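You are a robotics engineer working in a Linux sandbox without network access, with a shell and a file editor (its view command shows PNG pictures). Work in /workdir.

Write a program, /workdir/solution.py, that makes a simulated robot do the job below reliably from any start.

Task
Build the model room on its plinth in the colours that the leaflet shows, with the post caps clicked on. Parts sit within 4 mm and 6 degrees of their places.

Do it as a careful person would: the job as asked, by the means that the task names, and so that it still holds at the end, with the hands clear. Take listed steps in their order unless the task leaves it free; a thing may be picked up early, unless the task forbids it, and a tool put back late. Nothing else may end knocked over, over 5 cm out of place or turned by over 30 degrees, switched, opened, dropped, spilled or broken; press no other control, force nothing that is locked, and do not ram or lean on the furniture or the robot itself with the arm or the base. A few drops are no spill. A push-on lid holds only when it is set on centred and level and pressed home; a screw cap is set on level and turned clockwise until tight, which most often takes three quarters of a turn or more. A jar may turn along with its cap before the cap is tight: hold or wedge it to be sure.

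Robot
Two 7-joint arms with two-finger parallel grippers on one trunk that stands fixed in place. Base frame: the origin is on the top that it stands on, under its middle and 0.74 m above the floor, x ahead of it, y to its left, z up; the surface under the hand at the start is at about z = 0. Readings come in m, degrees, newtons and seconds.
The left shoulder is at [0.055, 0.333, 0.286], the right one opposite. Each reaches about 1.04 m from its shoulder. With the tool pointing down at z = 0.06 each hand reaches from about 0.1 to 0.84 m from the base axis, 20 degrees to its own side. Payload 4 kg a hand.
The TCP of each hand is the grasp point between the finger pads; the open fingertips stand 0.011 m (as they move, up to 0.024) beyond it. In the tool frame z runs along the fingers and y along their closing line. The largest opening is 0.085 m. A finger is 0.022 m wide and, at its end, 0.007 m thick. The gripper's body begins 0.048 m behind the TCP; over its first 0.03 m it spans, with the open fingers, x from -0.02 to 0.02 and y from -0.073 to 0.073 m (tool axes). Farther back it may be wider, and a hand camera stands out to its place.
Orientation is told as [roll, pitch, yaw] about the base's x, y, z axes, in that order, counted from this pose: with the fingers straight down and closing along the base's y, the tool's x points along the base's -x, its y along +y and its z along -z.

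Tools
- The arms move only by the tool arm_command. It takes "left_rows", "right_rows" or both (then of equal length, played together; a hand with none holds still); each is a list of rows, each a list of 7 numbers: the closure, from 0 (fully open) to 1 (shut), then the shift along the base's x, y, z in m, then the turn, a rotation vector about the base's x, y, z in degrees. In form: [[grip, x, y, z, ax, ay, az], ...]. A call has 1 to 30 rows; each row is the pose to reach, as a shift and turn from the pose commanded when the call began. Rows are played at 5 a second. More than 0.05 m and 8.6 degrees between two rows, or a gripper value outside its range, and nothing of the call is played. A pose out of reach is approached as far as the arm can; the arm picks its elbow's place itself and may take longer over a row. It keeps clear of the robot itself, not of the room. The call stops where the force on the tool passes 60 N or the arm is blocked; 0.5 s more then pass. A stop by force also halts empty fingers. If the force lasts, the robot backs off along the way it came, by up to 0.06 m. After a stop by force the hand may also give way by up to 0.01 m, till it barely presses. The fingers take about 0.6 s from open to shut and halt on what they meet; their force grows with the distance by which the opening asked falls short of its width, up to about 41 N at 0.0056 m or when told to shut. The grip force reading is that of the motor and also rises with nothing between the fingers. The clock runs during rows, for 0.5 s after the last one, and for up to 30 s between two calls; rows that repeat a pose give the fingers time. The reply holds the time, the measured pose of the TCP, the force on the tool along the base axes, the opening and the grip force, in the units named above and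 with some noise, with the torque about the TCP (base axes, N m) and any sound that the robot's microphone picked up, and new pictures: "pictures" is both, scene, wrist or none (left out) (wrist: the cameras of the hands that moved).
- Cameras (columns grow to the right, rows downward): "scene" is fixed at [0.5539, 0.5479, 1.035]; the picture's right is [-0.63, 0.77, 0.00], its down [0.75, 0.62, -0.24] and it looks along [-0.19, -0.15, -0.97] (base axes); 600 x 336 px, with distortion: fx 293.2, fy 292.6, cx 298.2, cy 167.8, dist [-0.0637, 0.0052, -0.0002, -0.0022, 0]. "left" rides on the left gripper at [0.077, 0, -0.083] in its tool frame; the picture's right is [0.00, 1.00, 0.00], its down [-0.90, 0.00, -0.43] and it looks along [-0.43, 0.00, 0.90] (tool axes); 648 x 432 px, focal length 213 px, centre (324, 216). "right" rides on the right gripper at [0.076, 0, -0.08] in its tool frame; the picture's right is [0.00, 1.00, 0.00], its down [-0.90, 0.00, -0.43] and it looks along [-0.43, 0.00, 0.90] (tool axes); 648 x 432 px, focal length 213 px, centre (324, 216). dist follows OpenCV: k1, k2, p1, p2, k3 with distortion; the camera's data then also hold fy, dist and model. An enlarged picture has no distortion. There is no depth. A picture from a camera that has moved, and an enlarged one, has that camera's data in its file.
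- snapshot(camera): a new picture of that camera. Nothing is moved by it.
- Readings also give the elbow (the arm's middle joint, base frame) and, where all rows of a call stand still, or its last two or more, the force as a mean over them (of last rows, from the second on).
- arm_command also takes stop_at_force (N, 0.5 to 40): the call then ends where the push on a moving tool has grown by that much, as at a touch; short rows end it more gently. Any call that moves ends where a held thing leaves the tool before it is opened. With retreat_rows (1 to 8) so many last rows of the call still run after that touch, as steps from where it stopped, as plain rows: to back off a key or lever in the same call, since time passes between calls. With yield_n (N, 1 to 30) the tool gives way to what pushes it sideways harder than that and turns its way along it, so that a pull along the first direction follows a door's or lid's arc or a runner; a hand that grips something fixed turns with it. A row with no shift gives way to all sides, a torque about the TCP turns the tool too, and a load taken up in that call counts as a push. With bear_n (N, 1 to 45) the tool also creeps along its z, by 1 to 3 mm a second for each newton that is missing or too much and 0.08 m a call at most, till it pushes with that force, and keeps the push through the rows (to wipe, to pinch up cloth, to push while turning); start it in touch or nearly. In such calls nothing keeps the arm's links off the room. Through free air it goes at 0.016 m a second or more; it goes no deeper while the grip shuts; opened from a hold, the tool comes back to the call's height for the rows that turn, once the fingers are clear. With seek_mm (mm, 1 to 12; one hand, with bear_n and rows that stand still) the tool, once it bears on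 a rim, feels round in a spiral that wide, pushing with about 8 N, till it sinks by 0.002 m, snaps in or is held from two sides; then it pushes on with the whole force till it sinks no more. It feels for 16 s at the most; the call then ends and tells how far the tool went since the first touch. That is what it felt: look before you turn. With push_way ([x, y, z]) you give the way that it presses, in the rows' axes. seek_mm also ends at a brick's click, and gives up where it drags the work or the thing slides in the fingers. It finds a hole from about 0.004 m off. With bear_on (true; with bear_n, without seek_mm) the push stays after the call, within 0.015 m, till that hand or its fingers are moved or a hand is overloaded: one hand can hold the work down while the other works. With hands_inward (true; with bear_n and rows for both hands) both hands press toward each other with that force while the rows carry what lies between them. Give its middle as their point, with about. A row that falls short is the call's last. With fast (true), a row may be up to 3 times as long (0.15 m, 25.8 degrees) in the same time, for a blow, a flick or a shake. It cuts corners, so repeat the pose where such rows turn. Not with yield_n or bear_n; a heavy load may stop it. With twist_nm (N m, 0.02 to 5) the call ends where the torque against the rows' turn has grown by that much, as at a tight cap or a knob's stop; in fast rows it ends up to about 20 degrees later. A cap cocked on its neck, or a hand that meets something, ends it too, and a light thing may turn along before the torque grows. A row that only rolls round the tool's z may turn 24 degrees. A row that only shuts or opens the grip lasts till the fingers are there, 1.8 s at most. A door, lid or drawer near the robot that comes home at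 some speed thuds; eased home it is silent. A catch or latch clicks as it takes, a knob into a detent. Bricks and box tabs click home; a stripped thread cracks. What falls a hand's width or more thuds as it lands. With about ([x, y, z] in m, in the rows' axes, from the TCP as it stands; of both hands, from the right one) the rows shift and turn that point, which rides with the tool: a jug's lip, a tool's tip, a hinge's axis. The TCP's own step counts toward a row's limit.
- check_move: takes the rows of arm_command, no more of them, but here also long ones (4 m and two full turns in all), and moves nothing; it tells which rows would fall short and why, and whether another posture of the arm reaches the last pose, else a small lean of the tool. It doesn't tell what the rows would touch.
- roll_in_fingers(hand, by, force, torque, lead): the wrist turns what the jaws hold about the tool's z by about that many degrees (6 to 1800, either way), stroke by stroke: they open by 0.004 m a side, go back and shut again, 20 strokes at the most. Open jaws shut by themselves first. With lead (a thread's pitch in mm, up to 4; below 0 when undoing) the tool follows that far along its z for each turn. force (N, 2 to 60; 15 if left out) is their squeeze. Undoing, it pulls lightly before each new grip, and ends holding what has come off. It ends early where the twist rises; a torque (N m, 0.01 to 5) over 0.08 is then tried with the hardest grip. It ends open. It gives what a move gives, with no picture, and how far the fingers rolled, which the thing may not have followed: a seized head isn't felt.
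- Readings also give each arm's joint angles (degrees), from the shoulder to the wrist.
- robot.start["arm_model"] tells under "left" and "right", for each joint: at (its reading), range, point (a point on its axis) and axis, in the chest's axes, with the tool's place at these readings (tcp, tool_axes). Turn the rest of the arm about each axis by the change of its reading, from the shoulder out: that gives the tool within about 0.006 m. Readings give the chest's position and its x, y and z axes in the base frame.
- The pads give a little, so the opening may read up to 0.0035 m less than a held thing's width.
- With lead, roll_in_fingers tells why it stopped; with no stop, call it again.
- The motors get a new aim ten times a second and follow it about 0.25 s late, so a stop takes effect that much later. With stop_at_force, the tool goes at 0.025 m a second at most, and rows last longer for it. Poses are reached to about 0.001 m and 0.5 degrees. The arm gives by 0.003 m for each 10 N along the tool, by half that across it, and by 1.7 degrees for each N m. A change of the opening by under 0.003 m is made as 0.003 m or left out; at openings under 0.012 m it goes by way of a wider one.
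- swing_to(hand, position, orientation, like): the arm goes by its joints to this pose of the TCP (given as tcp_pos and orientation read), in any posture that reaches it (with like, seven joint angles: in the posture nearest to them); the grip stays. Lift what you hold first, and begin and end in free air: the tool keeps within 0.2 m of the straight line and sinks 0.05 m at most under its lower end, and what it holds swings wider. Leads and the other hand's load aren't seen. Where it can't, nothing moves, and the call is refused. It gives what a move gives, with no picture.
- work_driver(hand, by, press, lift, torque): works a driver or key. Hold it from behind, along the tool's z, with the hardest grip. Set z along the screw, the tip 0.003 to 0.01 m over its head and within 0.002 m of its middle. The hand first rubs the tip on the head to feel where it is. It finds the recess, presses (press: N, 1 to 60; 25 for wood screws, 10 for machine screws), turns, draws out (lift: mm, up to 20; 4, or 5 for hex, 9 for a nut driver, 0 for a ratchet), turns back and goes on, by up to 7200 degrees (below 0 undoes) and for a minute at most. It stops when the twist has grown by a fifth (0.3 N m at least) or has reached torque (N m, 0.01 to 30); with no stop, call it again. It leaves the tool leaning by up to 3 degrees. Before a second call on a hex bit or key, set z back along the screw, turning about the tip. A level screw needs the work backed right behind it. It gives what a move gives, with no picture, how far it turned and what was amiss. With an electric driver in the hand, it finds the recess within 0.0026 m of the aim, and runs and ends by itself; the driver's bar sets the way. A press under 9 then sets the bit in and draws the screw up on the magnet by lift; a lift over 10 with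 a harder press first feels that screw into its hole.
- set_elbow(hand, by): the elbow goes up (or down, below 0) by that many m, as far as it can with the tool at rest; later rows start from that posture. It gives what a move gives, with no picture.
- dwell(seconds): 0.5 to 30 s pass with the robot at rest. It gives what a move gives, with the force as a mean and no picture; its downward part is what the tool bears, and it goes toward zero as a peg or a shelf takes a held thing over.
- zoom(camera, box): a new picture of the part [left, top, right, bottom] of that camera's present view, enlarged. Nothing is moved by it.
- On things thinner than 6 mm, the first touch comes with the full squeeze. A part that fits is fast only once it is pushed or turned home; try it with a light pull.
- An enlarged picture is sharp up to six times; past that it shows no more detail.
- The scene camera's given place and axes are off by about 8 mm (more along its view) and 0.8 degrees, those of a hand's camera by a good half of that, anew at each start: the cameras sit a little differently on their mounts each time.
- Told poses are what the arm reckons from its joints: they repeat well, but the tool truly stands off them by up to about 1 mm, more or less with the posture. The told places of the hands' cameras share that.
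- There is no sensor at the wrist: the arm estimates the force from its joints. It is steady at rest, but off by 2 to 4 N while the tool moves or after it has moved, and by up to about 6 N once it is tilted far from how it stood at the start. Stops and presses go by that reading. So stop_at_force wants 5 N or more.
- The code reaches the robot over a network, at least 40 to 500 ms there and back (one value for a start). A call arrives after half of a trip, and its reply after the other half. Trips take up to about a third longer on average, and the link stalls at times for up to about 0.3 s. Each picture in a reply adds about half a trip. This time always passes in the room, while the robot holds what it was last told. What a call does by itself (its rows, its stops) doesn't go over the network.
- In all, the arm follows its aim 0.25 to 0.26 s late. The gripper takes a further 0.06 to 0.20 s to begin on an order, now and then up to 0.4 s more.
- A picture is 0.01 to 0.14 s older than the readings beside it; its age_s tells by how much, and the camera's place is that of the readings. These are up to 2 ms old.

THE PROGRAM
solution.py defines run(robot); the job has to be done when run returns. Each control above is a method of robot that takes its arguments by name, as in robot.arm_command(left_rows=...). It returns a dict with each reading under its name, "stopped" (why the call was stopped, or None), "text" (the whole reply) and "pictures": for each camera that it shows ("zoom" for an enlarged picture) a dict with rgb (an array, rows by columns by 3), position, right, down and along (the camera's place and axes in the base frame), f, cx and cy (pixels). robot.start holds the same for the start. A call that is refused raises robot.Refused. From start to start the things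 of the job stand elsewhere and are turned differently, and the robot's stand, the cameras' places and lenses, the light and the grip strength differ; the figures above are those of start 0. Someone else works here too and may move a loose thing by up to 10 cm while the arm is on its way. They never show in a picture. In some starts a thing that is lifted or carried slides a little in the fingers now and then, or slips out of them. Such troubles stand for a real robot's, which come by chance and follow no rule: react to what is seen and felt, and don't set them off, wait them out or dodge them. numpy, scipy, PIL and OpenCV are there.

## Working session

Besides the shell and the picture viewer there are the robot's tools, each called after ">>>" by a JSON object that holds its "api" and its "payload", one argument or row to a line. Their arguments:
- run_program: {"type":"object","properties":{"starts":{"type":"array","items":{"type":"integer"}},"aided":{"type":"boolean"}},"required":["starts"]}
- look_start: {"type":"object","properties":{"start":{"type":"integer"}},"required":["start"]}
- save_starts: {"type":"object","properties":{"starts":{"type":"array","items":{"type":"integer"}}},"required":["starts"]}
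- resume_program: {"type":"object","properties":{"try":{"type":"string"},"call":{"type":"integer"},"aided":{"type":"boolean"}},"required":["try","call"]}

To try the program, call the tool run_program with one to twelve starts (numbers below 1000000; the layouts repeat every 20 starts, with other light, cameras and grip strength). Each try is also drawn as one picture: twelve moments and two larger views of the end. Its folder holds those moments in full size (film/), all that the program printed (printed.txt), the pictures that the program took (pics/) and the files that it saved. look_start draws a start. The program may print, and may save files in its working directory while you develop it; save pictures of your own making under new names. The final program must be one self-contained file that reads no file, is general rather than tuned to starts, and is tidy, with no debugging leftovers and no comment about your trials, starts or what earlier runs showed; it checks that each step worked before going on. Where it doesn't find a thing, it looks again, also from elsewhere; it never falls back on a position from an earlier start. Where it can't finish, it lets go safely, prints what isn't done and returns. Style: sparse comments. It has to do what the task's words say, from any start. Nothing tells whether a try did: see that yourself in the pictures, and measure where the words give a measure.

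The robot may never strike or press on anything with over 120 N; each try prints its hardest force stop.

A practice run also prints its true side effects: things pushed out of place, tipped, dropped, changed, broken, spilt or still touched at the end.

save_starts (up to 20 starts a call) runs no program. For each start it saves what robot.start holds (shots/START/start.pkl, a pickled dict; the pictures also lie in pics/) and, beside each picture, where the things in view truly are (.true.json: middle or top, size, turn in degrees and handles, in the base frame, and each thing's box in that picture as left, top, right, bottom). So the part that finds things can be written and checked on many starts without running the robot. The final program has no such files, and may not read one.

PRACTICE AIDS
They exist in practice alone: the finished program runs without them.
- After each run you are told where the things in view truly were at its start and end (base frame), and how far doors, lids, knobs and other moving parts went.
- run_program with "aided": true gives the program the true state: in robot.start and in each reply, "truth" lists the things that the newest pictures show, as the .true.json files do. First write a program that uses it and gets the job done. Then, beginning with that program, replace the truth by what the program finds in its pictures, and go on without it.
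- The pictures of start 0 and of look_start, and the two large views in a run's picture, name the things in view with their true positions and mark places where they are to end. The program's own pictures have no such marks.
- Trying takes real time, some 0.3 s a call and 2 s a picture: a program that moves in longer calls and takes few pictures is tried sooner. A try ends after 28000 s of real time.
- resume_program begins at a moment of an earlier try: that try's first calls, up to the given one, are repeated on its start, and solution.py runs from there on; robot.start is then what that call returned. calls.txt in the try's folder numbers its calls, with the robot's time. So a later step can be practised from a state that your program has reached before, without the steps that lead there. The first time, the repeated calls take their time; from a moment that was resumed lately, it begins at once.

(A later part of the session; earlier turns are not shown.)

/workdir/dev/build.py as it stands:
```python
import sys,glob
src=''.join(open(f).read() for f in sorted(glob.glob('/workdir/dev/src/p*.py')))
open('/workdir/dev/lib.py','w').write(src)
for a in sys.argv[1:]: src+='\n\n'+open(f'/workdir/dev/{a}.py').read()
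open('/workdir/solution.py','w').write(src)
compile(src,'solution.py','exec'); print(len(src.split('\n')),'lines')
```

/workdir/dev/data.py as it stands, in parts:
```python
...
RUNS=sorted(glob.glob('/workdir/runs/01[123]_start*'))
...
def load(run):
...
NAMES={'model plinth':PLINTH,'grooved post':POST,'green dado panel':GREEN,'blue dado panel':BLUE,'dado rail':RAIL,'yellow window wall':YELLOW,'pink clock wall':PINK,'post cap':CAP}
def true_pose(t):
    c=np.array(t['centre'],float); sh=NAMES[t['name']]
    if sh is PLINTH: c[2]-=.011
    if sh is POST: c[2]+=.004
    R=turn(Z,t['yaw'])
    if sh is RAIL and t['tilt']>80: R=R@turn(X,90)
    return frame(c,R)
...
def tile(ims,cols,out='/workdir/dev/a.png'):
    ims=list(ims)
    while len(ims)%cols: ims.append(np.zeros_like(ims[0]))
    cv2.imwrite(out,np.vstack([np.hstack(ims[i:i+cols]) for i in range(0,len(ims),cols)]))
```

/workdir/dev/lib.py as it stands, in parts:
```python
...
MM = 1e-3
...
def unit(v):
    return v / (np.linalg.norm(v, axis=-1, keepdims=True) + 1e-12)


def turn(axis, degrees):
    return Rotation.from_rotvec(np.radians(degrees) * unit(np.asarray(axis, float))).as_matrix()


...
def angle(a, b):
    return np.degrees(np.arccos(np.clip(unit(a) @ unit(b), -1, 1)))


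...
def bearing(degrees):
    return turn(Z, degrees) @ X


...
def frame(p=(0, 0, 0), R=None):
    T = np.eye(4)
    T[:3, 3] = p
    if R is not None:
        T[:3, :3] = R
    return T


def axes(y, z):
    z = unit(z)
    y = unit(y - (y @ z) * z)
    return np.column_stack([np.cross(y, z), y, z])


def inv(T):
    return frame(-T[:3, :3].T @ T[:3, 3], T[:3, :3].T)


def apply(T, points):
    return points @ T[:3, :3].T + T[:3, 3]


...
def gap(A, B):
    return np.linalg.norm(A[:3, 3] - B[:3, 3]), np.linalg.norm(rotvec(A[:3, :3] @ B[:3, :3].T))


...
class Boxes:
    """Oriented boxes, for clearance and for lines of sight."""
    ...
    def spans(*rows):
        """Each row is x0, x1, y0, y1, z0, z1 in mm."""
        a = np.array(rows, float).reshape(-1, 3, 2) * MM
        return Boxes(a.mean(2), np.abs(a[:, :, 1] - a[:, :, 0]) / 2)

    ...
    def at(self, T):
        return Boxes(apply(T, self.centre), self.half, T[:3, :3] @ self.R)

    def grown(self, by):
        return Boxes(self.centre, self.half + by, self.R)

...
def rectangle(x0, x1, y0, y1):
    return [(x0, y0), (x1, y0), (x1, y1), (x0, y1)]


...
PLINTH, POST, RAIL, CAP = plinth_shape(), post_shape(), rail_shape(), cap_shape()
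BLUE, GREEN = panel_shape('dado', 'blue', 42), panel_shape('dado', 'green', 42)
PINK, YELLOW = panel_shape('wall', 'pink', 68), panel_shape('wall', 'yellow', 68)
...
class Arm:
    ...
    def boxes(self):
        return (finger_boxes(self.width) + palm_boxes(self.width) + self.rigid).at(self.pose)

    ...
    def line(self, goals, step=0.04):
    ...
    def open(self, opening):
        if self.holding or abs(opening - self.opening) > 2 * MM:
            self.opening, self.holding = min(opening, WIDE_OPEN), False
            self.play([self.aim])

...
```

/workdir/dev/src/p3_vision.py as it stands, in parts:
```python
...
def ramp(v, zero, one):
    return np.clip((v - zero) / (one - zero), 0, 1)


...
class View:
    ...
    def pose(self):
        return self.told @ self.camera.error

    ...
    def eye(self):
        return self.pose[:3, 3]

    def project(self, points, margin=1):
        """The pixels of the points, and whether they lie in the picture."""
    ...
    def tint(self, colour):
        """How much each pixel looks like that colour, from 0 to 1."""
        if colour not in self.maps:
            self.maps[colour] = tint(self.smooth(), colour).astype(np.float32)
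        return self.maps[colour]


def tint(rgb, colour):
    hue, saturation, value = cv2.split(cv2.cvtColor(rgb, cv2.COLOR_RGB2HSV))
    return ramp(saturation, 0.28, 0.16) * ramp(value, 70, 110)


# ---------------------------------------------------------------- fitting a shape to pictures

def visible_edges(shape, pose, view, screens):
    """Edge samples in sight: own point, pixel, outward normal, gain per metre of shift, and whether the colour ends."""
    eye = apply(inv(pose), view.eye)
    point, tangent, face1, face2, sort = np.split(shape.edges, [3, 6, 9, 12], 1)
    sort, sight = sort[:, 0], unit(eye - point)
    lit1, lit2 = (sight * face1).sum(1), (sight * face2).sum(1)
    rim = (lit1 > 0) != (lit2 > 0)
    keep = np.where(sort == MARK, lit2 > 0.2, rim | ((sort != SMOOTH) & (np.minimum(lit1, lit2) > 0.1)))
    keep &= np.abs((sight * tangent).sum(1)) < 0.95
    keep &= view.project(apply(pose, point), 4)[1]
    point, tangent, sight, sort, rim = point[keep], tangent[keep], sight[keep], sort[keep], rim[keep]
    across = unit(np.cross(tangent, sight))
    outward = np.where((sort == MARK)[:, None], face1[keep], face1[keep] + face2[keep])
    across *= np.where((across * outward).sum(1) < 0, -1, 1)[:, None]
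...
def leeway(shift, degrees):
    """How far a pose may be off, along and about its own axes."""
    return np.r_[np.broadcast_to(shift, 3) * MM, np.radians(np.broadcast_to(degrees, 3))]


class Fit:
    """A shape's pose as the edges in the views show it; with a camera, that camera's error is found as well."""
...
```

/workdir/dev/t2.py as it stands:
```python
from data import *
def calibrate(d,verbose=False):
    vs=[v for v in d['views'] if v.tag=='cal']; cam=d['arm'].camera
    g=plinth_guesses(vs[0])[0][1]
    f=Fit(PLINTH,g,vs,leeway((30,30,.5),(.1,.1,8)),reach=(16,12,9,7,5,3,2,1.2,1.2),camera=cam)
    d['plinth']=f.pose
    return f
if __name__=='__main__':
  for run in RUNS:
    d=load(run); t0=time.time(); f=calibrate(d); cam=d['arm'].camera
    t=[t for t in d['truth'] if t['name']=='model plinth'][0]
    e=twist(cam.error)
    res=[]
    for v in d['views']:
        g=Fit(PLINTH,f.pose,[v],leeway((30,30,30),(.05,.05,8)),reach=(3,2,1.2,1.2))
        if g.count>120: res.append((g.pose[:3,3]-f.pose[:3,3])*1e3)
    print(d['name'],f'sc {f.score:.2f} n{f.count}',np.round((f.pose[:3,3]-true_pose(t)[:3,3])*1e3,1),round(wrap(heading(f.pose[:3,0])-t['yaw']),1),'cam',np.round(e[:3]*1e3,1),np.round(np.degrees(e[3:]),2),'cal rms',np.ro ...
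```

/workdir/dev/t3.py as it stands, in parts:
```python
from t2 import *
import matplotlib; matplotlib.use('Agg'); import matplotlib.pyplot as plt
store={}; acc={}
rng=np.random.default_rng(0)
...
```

View /workdir/dev/a.png

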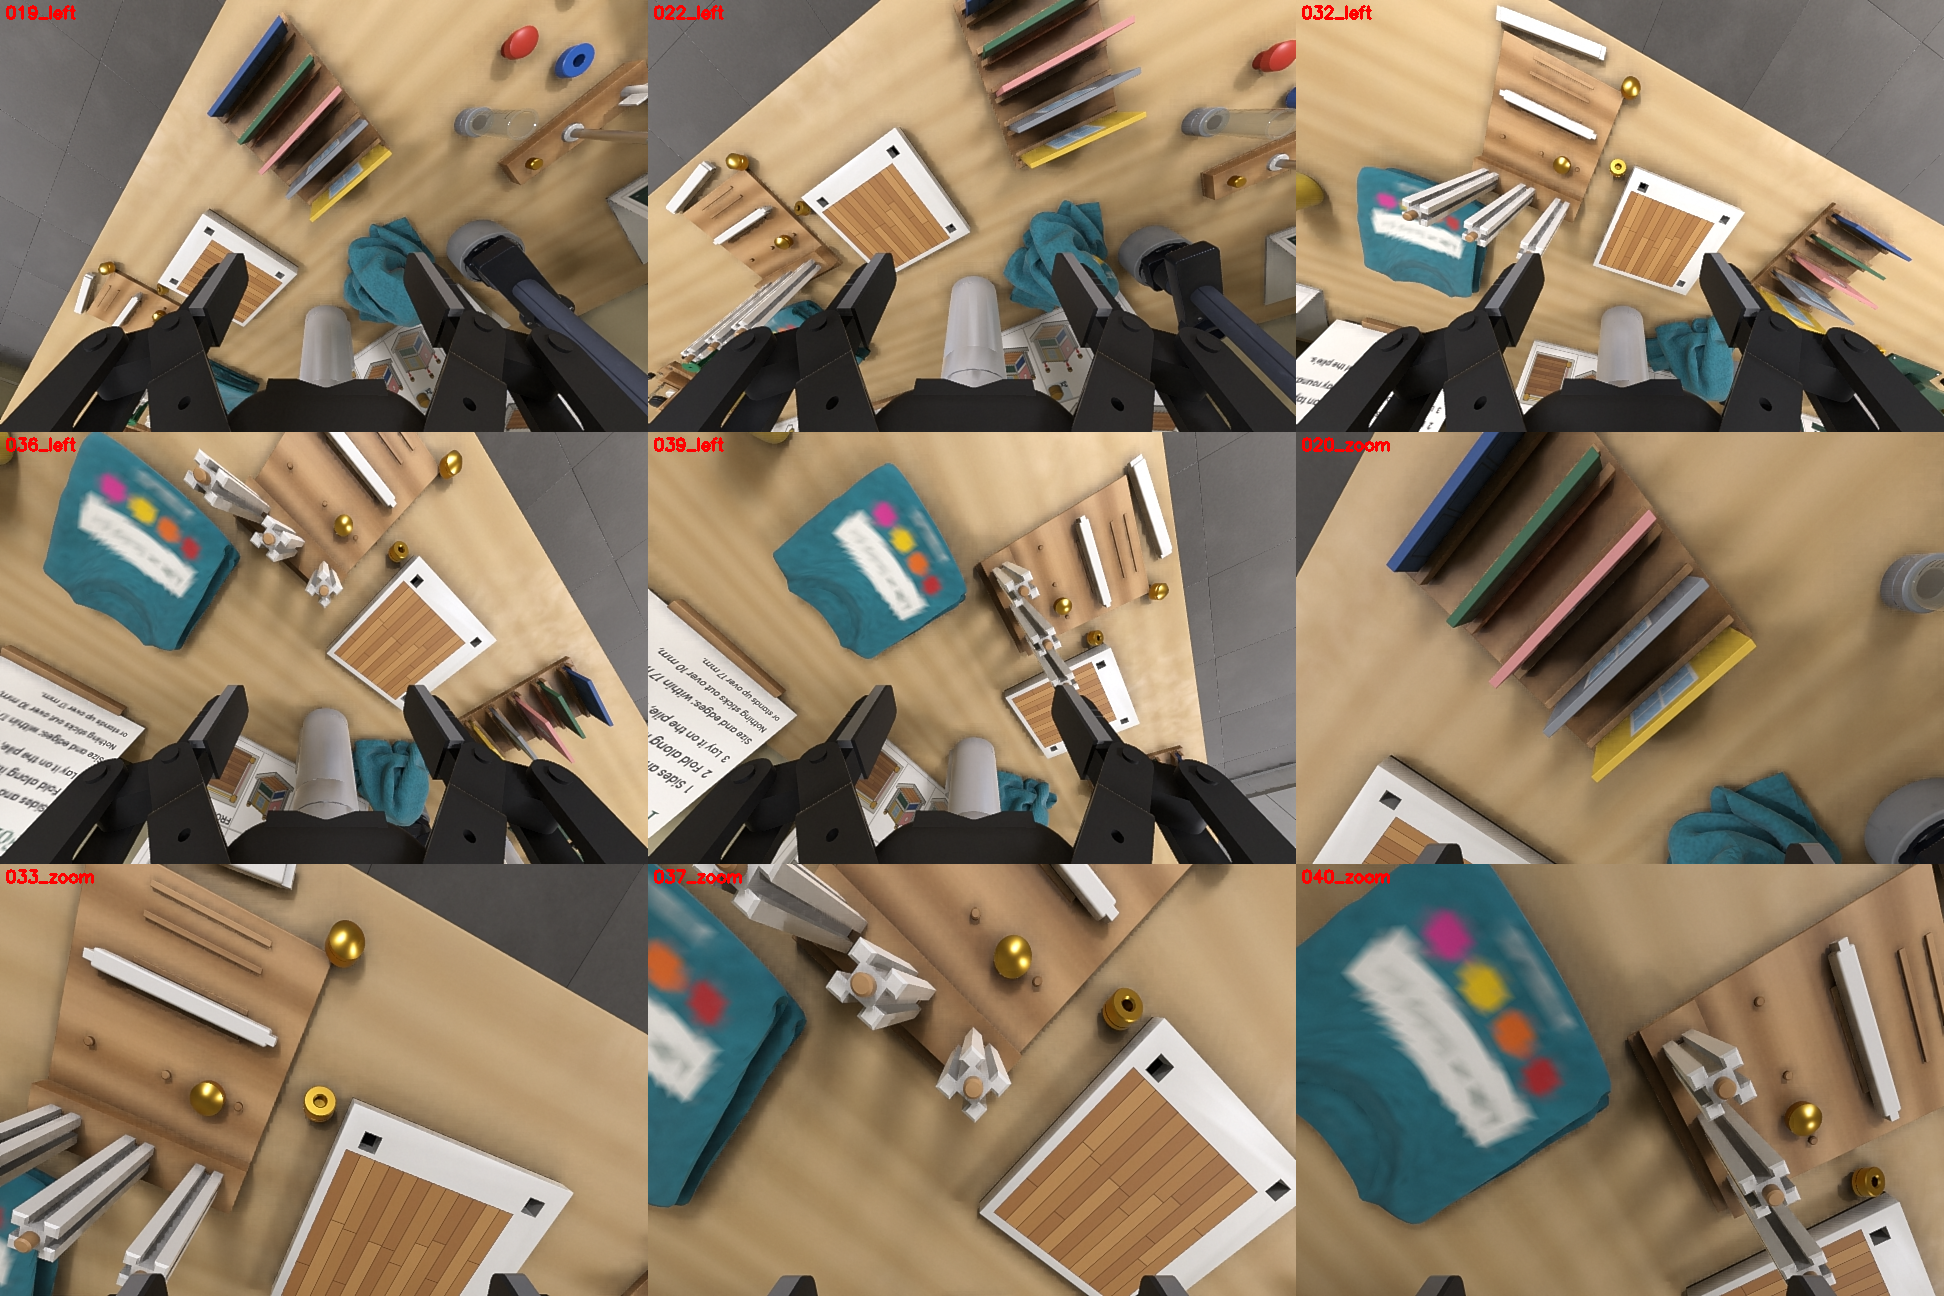

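```bash
cd /workdir/dev && cat >> data.py <<'E'
def scatter(sets,xr,yr,xs,ys,W=700,H=480):
    im=np.full((H,W,3),255,np.uint8)
    fx=lambda x:((x-xr[0])/(xr[1]-xr[0])*W); fy=lambda y:(H-(y-yr[0])/(yr[1]-yr[0])*H)
    for x in np.arange(xr[0],xr[1],xs): cv2.line(im,(int(fx(x)),0),(int(fx(x)),H),(220,220,220)); cv2.putText(im,f'{x:g}',(int(fx(x))+2,H-3),0,.4,(0,0,0))
    for y in np.arange(yr[0],yr[1],ys): cv2.line(im,(0,int(fy(y))),(W,int(fy(y))),(220,220,220)); cv2.putText(im,f'{y:.2g}',(2,int(fy(y))-2),0,.4,(0,0,0))
    for x,y,c in sets:
        u,v=fx(x).astype(int),fy(y).astype(int); k=(u>=0)&(u<W)&(v>=0)&(v<H); im[v[k],u[k]]=c
    return im
E
python3 - <<'E'
s=open('t3.py').read()
s=s.replace("import matplotlib; matplotlib.use('Agg'); import matplotlib.pyplot as plt\n","")
s=s[:s.index("fig,ax=")]+'''
col=dict(bg=(0,0,0),post=(200,200,0),rail=(255,0,255),blue=(255,0,0),green=(0,160,0),pink=(180,105,255),yellow=(0,200,220),gold=(0,0,255))
D={}
for k in col:
    q=np.vstack(acc[k]); q[:,0]=(q[:,0]+60)%360-60; D[k]=q[rng.permutation(len(q))[:25000 if k=='bg' else 8000]]
S=lambda ks,i,j:[(D[k][:,i],D[k][:,j],col[k]) for k in ks]
tile([scatter(S(col,0,1),(-60,300),(0,1),20,.1),scatter(S(['bg','gold','yellow','pink','post','rail'],0,1),(-20,65),(0,1),5,.1),
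 scatter(S(['bg','post','rail'],2,1),(0,280),(0,.8),20,.1),scatter(S(['bg','yellow','gold'],2,0),(0,280),(15,60),20,5)],2)
'''
open('t3.py','w').write(s)
E
python3 t3.py
```

```text
1 [215. 200. 190.] [217. 209. 201. 211. 186. 203. 189. 194. 193. 184. 164.]
200 [161. 149. 139.] [148. 187. 167. 174. 185. 156. 173. 175. 153. 180.]
202 [180. 172. 168.] [ 28. 187. 148. 192. 193. 171. 178. 211. 176.  47.]
205 [217. 207. 187.] [254. 205. 230. 211. 230. 201. 230. 202. 208. 212. 235. 228. 229.]
206 [187. 167. 153.] [175. 172. 196. 169. 197. 171. 196. 168. 196. 161. 201. 167. 176.]
208 [205. 201. 190.] [214. 210. 196. 214. 200. 237. 189. 198. 200. 214. 219.]
209 [199. 198. 189.] [221. 222. 194. 204. 200. 237. 206. 208. 177. 221. 194. 225.]
210 [188. 180. 170.] [ 29. 214. 181. 206. 211. 182. 189. 206. 189.  32.]
211 [214. 214. 209.] [245. 255. 237. 204. 219. 207. 222. 195. 201. 216. 213.]
212 [223. 210. 201.] [228. 221. 200. 237. 215. 187. 232. 228. 203. 113.]
213 [191. 192. 189.] [212. 210. 187. 221. 204. 180. 211. 215. 184.  81.]
214 [199. 191. 187.] [ 27. 217. 174. 197. 197. 188. 206. 202. 175.  27.]
215 [220. 220. 220.] [228. 225. 225. 228. 225. 225. 226. 219. 226. 232.]
201 [161. 160. 155.] [180. 180. 155. 179. 152. 168. 160. 146. 154. 154. 139.]
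216 [217. 213. 210.] [232. 212. 238. 221. 235. 215. 232. 208. 254. 209. 238. 223. 248.]
218 [191. 190. 184.] [204. 200. 204. 191. 208. 196. 212. 195.]
219 [223. 216. 207.] [211. 240. 192. 233. 181. 235. 185. 217. 195. 234. 209. 232. 220.]
```

View /workdir/dev/a.png

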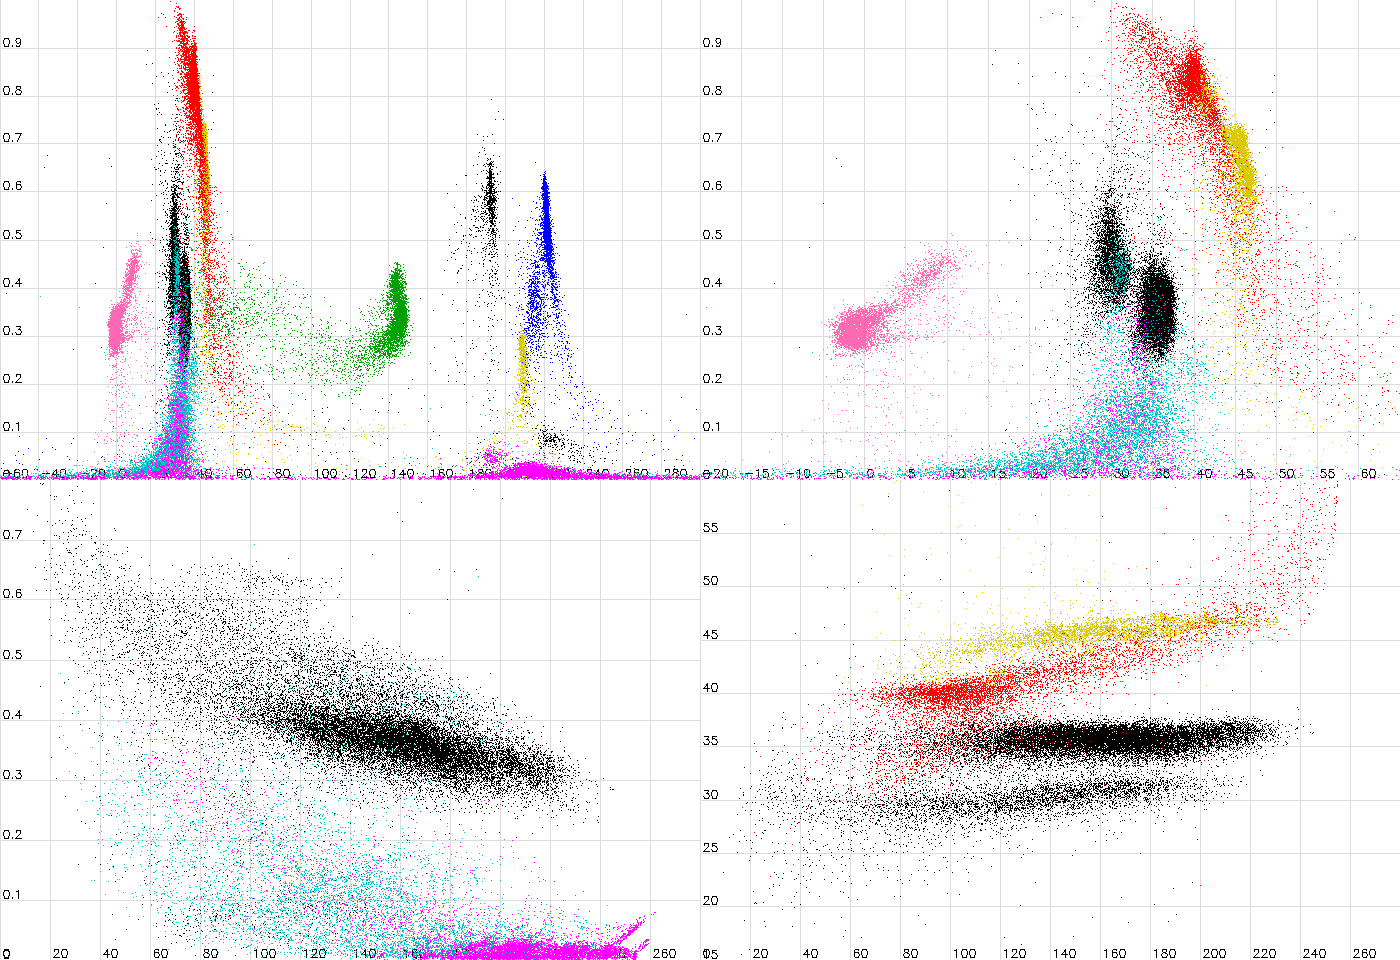

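```bash
cd /workdir && python3 - <<'E'
p='dev/src/p3_vision.py'
s=open(p).read()
a=s.index("def tint(rgb, colour):"); b=s.index("# ---------------------------------------------------------------- fitting")
s=s[:a]+'''def tint(rgb, colour):
    hue, saturation, value = cv2.split(cv2.cvtColor(rgb, cv2.COLOR_RGB2HSV))
    hue = (hue + 60) % 360 - 60

    def band(low, high, soft):
        return ramp(hue, low - soft, low) * ramp(hue, high + soft, high)

    if colour == 'white':
        cold = ramp(saturation, 0.035, 0.07) * ramp(hue, 80, 110) * np.maximum(ramp(value, 190, 150), ramp(saturation, 0.1, 0.14))
        return ramp(saturation + 0.0006 * value, 0.39, 0.29) * ramp(value, 40, 65) * (1 - cold)
    if colour in ('gold', 'yellow'):
        rich = ramp(saturation + 0.03 * (hue - 30), 0.68, 0.82) * ramp(value, 30, 55)
        shine = np.maximum(ramp(saturation, 0.3, 0.42), ramp(value, 190, 220) * (colour == 'gold'))
        return rich * shine * band(27 if colour == 'gold' else 40, 60, 5)
    low, high, soft, faint = {'pink': (-12, 12, 9, 0.17), 'green': (105, 158, 16, 0.17), 'blue': (208, 238, 9, 0.3)}[colour]
    like = band(low, high, soft) * ramp(saturation, faint - 0.05, faint + 0.05) * ramp(value, 14, 26)
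    return like * ramp(saturation, 0.65, 0.55) if colour == 'pink' else like


'''+s[b:]
s=s.replace('''        return self.maps[colour]

''','''        return self.maps[colour]

    def cover(self, boxes):
        """The pixels that the boxes cover."""
        mask = np.zeros(self.rgb.shape[:2], np.uint8)
        for corners in boxes.corners():
            pixels = np.clip(self.project(corners)[0], -1e4, 1e4)
            if (apply(inv(self.pose), corners)[:, 2] > 0).all():
                cv2.fillConvexPoly(mask, cv2.convexHull(pixels.round().astype(np.int32)), 1)
        return mask > 0

''',1)
s+='''

# ---------------------------------------------------------------- finding the parts

VOXEL = 4 * MM


def coloured_cells(views, colours, centre, radius, known):
    """For each colour, the cells over the table that have this colour from most sides."""
    ticks = [np.arange(c - radius, c + radius, VOXEL) for c in centre[:2]] + [np.arange(VOXEL / 2, 0.17, VOXEL)]
    grid = np.stack(np.meshgrid(*ticks, indexing='ij'), -1).astype(np.float32)
    seen = np.zeros(grid.shape[:3], np.float32)
    yes = {colour: seen.copy() for colour in colours}
    for view in views:
        T = inv(view.pose).astype(np.float32)
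        q = grid.reshape(len(grid), -1, 3) @ T[:3, :3].T + T[:3, 3]
        pixels = (view.centre + view.f * q[..., :2] / np.maximum(q[..., 2:], 1e-4)).astype(np.float32)
        clear = ~view.cover(view.hand.grown(3 * MM) + known.grown(1.5 * MM))
        for total, image in [(seen, np.float32(1))] + [(yes[c], view.tint(c)) for c in colours]:
            total += cv2.remap(clear * image, pixels, None, cv2.INTER_LINEAR).reshape(seen.shape)
    cells = {}
    for colour in colours:
        lead = yes[colour] - (2.0 if colour == 'white' else 0.8) * (seen - yes[colour])
        cells[colour] = grid[(lead > 1.6) & (lead > 0.6 * ndimage.maximum_filter(lead, 9))].astype(float)
    return cells


def clusters(points, link):
    if not len(points):
        return []
    index = np.round((points - points.min(0)) / VOXEL).astype(int)
    filled = np.zeros(index.max(0) + 1, bool)
    filled[tuple(index.T)] = True
    labels = ndimage.label(ndimage.maximum_filter(filled, link), np.ones((3, 3, 3)))[0][tuple(index.T)]
    return sorted((points[labels == k] for k in np.unique(labels)), key=len, reverse=True)


def main_axes(points):
    return np.linalg.svd(points - points.mean(0), full_matrices=False)[2]


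def bars(points):
    """Middles and directions of free-standing bars as long as a post or a rail."""
    found, rng = [], np.random.default_rng(0)
    if len(points) > 40:
        points = points[cKDTree(points).query_ball_point(points, 0.024, return_length=True) < 640]
    for cloud in clusters(points, 3):
        while len(cloud) > 40 and len(found) < 14:
            ends = cloud[rng.integers(len(cloud), size=(2, 6000))]
            length = np.linalg.norm(ends[1] - ends[0], axis=1)
            best, merit = None, 25
            for a, b in ends[:, (length > 0.07) & (length < 0.13)][:, :250].transpose(1, 0, 2):
                along = (cloud - (a + b) / 2) @ unit(b - a)
                off = np.linalg.norm(cloud - (a + b) / 2 - along[:, None] * unit(b - a), axis=1)
                core, ring = (off < 0.013) & (abs(along) < 0.085), (off > 0.02) & (off < 0.032) & (abs(along) < 0.06)
                fill = np.sort(np.histogram(along[core], 14, (-0.07, 0.07))[0])[4:]
                if np.sqrt(fill).sum() ** 2 / 10 - 0.4 * ring.sum() > merit:
                    best, merit = (core, (off < 0.022) & (abs(along) < 0.09)), np.sqrt(fill).sum() ** 2 / 10 - 0.4 * ring.sum()
            if best is None:
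                break
            bar, cloud = cloud[best[0]], cloud[~best[1]]
            way = main_axes(bar)[0]
            found.append((bar.mean(0) + way * np.percentile((bar - bar.mean(0)) @ way, (2, 98)).mean(), way))
    return found


def bar_guesses(shape, middle, way):
    if shape is RAIL:
        R = axes(np.cross(Z, way), np.cross(way, np.cross(Z, way)))
        return [frame(middle, R @ turn(X, roll)) for roll in (0, 90)] if abs(way[2]) < 0.8 else []
    if abs(way[2]) > 0.9:
        return [frame(np.r_[middle[:2], 0.088], turn(Z, yaw)) for yaw in (0, 30, 60)]
    return [frame(middle, axes(np.cross(Z, way), sign * way)) for sign in (1, -1)]


def panel_guesses(shape, cloud):
    along, across, _ = main_axes(cloud)
    if not 0.07 < np.ptp(cloud @ along) < 0.19:
        return []
    guesses, level = [], unit(along * (1, 1, 0))
    for x, z in ((level, Z), (along, across), (along, -across), (level, np.cross(Z, level))):
        R = axes(np.cross(z, x), z)
        low, middle, high = np.percentile(cloud @ R, (2, 50, 98), axis=0)
        upright = z[2] > 0.5
        if z[2] > -0.5:
            height = high[2] - shape.size[2] / 2 if upright else (low[2] + high[2]) / 2
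            guesses.append(frame(R @ ((low[0] + high[0]) / 2, middle[1], height), R))
    return guesses


def cap_guesses(middle):
    leaning = [turn(bearing(a), tilt) for tilt, step in ((30, 90), (90, 60), (145, 90)) for a in range(0, 360, step)]
    return [frame(middle, R) for R in [np.eye(3)] + leaning]


def candidates(shape, cells):
    """Groups of first guesses, one group for each thing that may be such a part."""
    if shape.colour == 'white':
        return [bar_guesses(shape, *bar) for bar in bars(cells)]
    if shape is CAP:
        clouds = [c for c in clusters(cells, 1) if len(c) > 8 and np.ptp(c[:, :2], axis=0).max() < 0.05]
        return [[frame(np.maximum(c.mean(0), (-9, -9, 0.009)))] for c in clouds[:12]]
    return [panel_guesses(shape, c) for c in clusters(cells, 3)[:6] if len(c) > 30]


def best_fit(shape, guesses, views, screens, spread=leeway(12, 15)):
    fits = [Fit(shape, guess, views, spread, screens) for guess in guesses]
    return max(fits, key=lambda fit: fit.score + 0.3 * fit.creases, default=None)
'''
open(p,'w').write(s)
E
python3 dev/build.py && cd dev && cat >> data.py <<'E'
def prepared(run):
    d=load(run); cam=d['arm'].camera
    cam.error,cam.balance,d['plinth']=pickle.load(open('/workdir/dev/cal.pkl','rb'))[d['name']]
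    return d
def err(sh,pose,d):
    ts=[t for t in d['truth'] if NAMES.get(t['name']) is sh]
    if not ts: return 999,0,None
    t=min(ts,key=lambda t:np.linalg.norm(true_pose(t)[:3,3]-pose[:3,3])); T=true_pose(t)
    a=min(gap(pose@F,T)[1] for F in sh.flips) if (t['tilt']<2 or t['tilt']==90) and sh is not CAP else abs(angle(pose[:3,2],Z)-t['tilt'])
    return gap(pose,T)[0]*1e3,a,t
E
cat > t4.py <<'E'
from data import *
BORDER=Boxes.spans((-95,95,61,95,0,22),(-95,-61,-95,95,0,22),(87,95,-95,95,0,22),(-95,95,-95,-87,0,22))
def go(run,tags):
    d=prepared(run); t0=time.time()
    vs=[v for v in d['views'] if v.tag=='wide']; va=[v for v in d['views'] if v.tag in tags]
    cells=coloured_cells(vs,['white','gold','blue','green','pink','yellow'],d['plinth'][:3,3],.46,BORDER.at(d['plinth']))
    t1=time.time(); out=[]
    for sh in (POST,RAIL,CAP,BLUE,GREEN,PINK,YELLOW):
        fits=[best_fit(sh,g,va,PLINTH.boxes.at(d['plinth'])) for g in candidates(sh,cells[sh.colour]) if g]
        fits.sort(key=lambda f:-f.score); n=sum(NAMES.get(t['name']) is sh for t in d['truth'])
        out.append((sh.kind if sh.colour in('white','gold') else sh.colour)+' '+' '.join(('%.2f(%.0f,%.0f)'%(f.score,*err(sh,f.pose,d)[:2]) if err(sh,f.pose,d)[0]<15 else 'x%.2f'%f.score) for f in fits[:n+1]))
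    print(d['name'],' | '.join(out),f'{t1-t0:.0f}+{time.time()-t1:.0f}s',flush=True)
if __name__=='__main__':
    for run in RUNS:
        if len(sys.argv)<3 or run.split('start')[-1] in sys.argv[2:]: go(run,sys.argv[1].split(','))
E
python3 t4.py wide
```

```text
866 lines
1 post x0.21 x0.14 x0.14 x0.10 | rail x0.12 x0.12 x0.11 | cap x0.74 0.73(4,8) x0.31 x0.24 | blue x0.59 | green 0.61(13,36) | pink 0.66(3,2) | yellow 0.69(2,1) 1+14s
200 post x0.51 x0.20 x0.17 x0.14 | rail x0.44 x0.18 x0.12 | cap 0.90(1,8) 0.87(0,8) 0.77(0,2) x0.55 | blue 0.66(4,8) | green 0.60(6,17) | pink 0.79(1,2) | yellow 0.70(1,1) 1+15s
202 post x0.35 x0.28 x0.28 x0.17 | rail x0.35 x0.31 x0.24 | cap 0.83(1,2) 0.82(1,1) 0.71(1,10) x0.61 | blue 0.71(1,1) | green 0.73(1,1) | pink 0.80(0,1) | yellow x0.42 1+23s
205 post x0.39 x0.36 x0.28 x0.22 | rail x0.42 x0.40 x0.20 | cap 0.88(1,3) 0.87(1,1) 0.86(1,2) x0.58 | blue 0.69(3,4) | green 0.72(3,6) x0.49 | pink x0.40 x0.38 | yellow 0.65(4,4) 1+19s
206 post x0.38 x0.25 x0.23 x0.22 | rail x0.24 x0.20 x0.16 | cap 0.78(2,5) 0.75(1,3) 0.75(2,3) x0.64 | blue 0.66(3,2) | green 0.66(3,5) | pink 0.69(3,3) | yellow 0.69(3,3) 1+17s
208 post x0.44 x0.41 x0.27 x0.26 | rail x0.33 x0.28 x0.24 | cap 0.82(1,25) 0.82(2,6) 0.79(2,6) x0.58 | blue 0.58(3,1) | green 0.66(1,4) | pink 0.72(2,1) | yellow 0.72(2,4) 1+20s
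209 post x0.45 x0.28 x0.22 x0.21 | rail x0.44 x0.19 x0.16 | cap 0.93(1,5) 0.91(1,5) x0.55 x0.51 | blue 0.70(2,1) | green 0.61(3,11) | pink 0.81(1,0) | yellow x0.45 1+19s
210 post x0.39 x0.36 x0.33 x0.32 | rail x0.40 x0.28 x0.27 | cap 0.90(0,2) 0.88(0,1) 0.87(0,3) x0.68 | blue 0.73(1,2) | green 0.73(0,1) | pink 0.77(0,0) | yellow 0.79(1,0) 1+13s
211 post x0.42 x0.41 x0.35 x0.35 | rail x0.38 x0.36 x0.35 | cap 0.90(2,4) 0.85(2,3) x0.60 x0.46 | blue 0.74(1,0) | green 0.80(1,1) | pink 0.74(10,2) | yellow x0.48 1+29s
212 post x0.32 x0.31 x0.25 x0.21 | rail x0.33 x0.30 x0.19 | cap 0.79(2,2) 0.77(2,2) x0.59 0.58(1,3) | blue 0.63(6,1) | green 0.62(6,3) | pink 0.73(1,1) | yellow 0.78(3,1) 1+20s
213 post x0.30 x0.28 x0.24 x0.24 | rail x0.28 x0.25 x0.20 | cap 0.75(2,4) 0.71(3,5) 0.69(3,9) x0.51 | blue 0.55(5,2) | green 0.57(4,5) | pink 0.64(5,5) | yellow x0.35 1+20s
214 post x0.39 x0.32 x0.18 x0.10 | rail x0.25 x0.25 x0.13 | cap 0.88(1,8) 0.87(1,7) x0.65 | blue 0.77(2,1) | green 0.80(2,2) | pink x0.36 | yellow x0.45 1+26s
215 post x0.35 x0.33 x0.28 x0.28 | rail x0.40 x0.39 x0.31 | cap 0.80(2,4) 0.80(2,4) 0.64(1,8) x0.56 | blue 0.62(2,2) | green 0.63(4,8) | pink 0.71(3,2) | yellow x0.44 1+18s
201 post x0.19 x0.16 x0.15 x0.13 | rail x0.15 x0.14 x0.13 | cap x0.77 0.65(1,9) x0.33 x0.27 | blue 0.52(6,18) | green 0.54(5,9) | pink x0.38 | yellow 0.66(6,4) 1+14s
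216 post x0.33 x0.29 x0.21 x0.19 | rail x0.35 x0.23 x0.15 | cap 0.83(2,4) 0.80(4,13) 0.73(3,137) x0.60 | blue 0.63(3,1) | green 0.63(5,8) | pink 0.78(1,1) | yellow 0.77(1,2) 1+17s
218 post x0.29 x0.22 x0.22 x0.20 | rail x0.27 x0.19 x0.18 | cap 0.67(2,2) 0.66(4,10) 0.62(1,6) x0.61 | blue 0.62(4,4) | green 0.59(8,4) | pink 0.70(8,2) | yellow 0.68(6,1) 1+21s
219 post x0.41 x0.32 x0.29 x0.20 | rail x0.42 x0.39 x0.18 | cap 0.83(1,7) 0.79(2,1) 0.65(2,3) x0.61 | blue 0.69(2,2) | green 0.70(1,6) | pink 0.77(2,2) | yellow x0.41 1+22s
```

```bash
cd /workdir/dev && cat > t5.py <<'E'
from t4 import *
COL=dict(white=(255,255,255),gold=(0,140,255),yellow=(0,255,255),blue=(255,80,0),green=(0,200,0),pink=(180,105,255))
def classes(v):
    im=np.zeros(v.rgb.shape,np.float32)
    for c,k in COL.items(): t=v.tint(c)[...,None]; im=im*(1-t)+t*np.array(k)
    return im.astype(np.uint8)
def plan(cells,c0):
    im=np.zeros((432,648,3),np.uint8)
    for c,k in COL.items():
        p=cells[c]; p=p[np.argsort(p[:,2])]
        for q in p:
            u,v=int(324+(q[1]-c0[1])*690),int(216+(q[0]-c0[0])*690)
            cv2.rectangle(im,(u-1,v-1),(u+1,v+1),[int(x*(.35+q[2]*3.8)) for x in k] if c=='white' else k,-1)
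    return im
if __name__=='__main__':
  ims=[]
  for n in sys.argv[1:]:
    d=prepared([r for r in RUNS if r.endswith('start'+n)][0]); vs=[v for v in d['views'] if v.tag=='wide']
    cells=coloured_cells(vs,list(COL),d['plinth'][:3,3],.46,BORDER.at(d['plinth']))
    ims+=[classes(vs[0]),classes(vs[4]),plan(cells,d['plinth'][:3,3])]; print({k:len(v) for k,v in cells.items()})
  tile(ims,3)
E
python3 t5.py 202 201
```

```text
{'white': 179532, 'gold': 3059, 'yellow': 2640, 'blue': 315, 'green': 281, 'pink': 1400}
{'white': 147026, 'gold': 1911, 'yellow': 1727, 'blue': 737, 'green': 297, 'pink': 3315}
```

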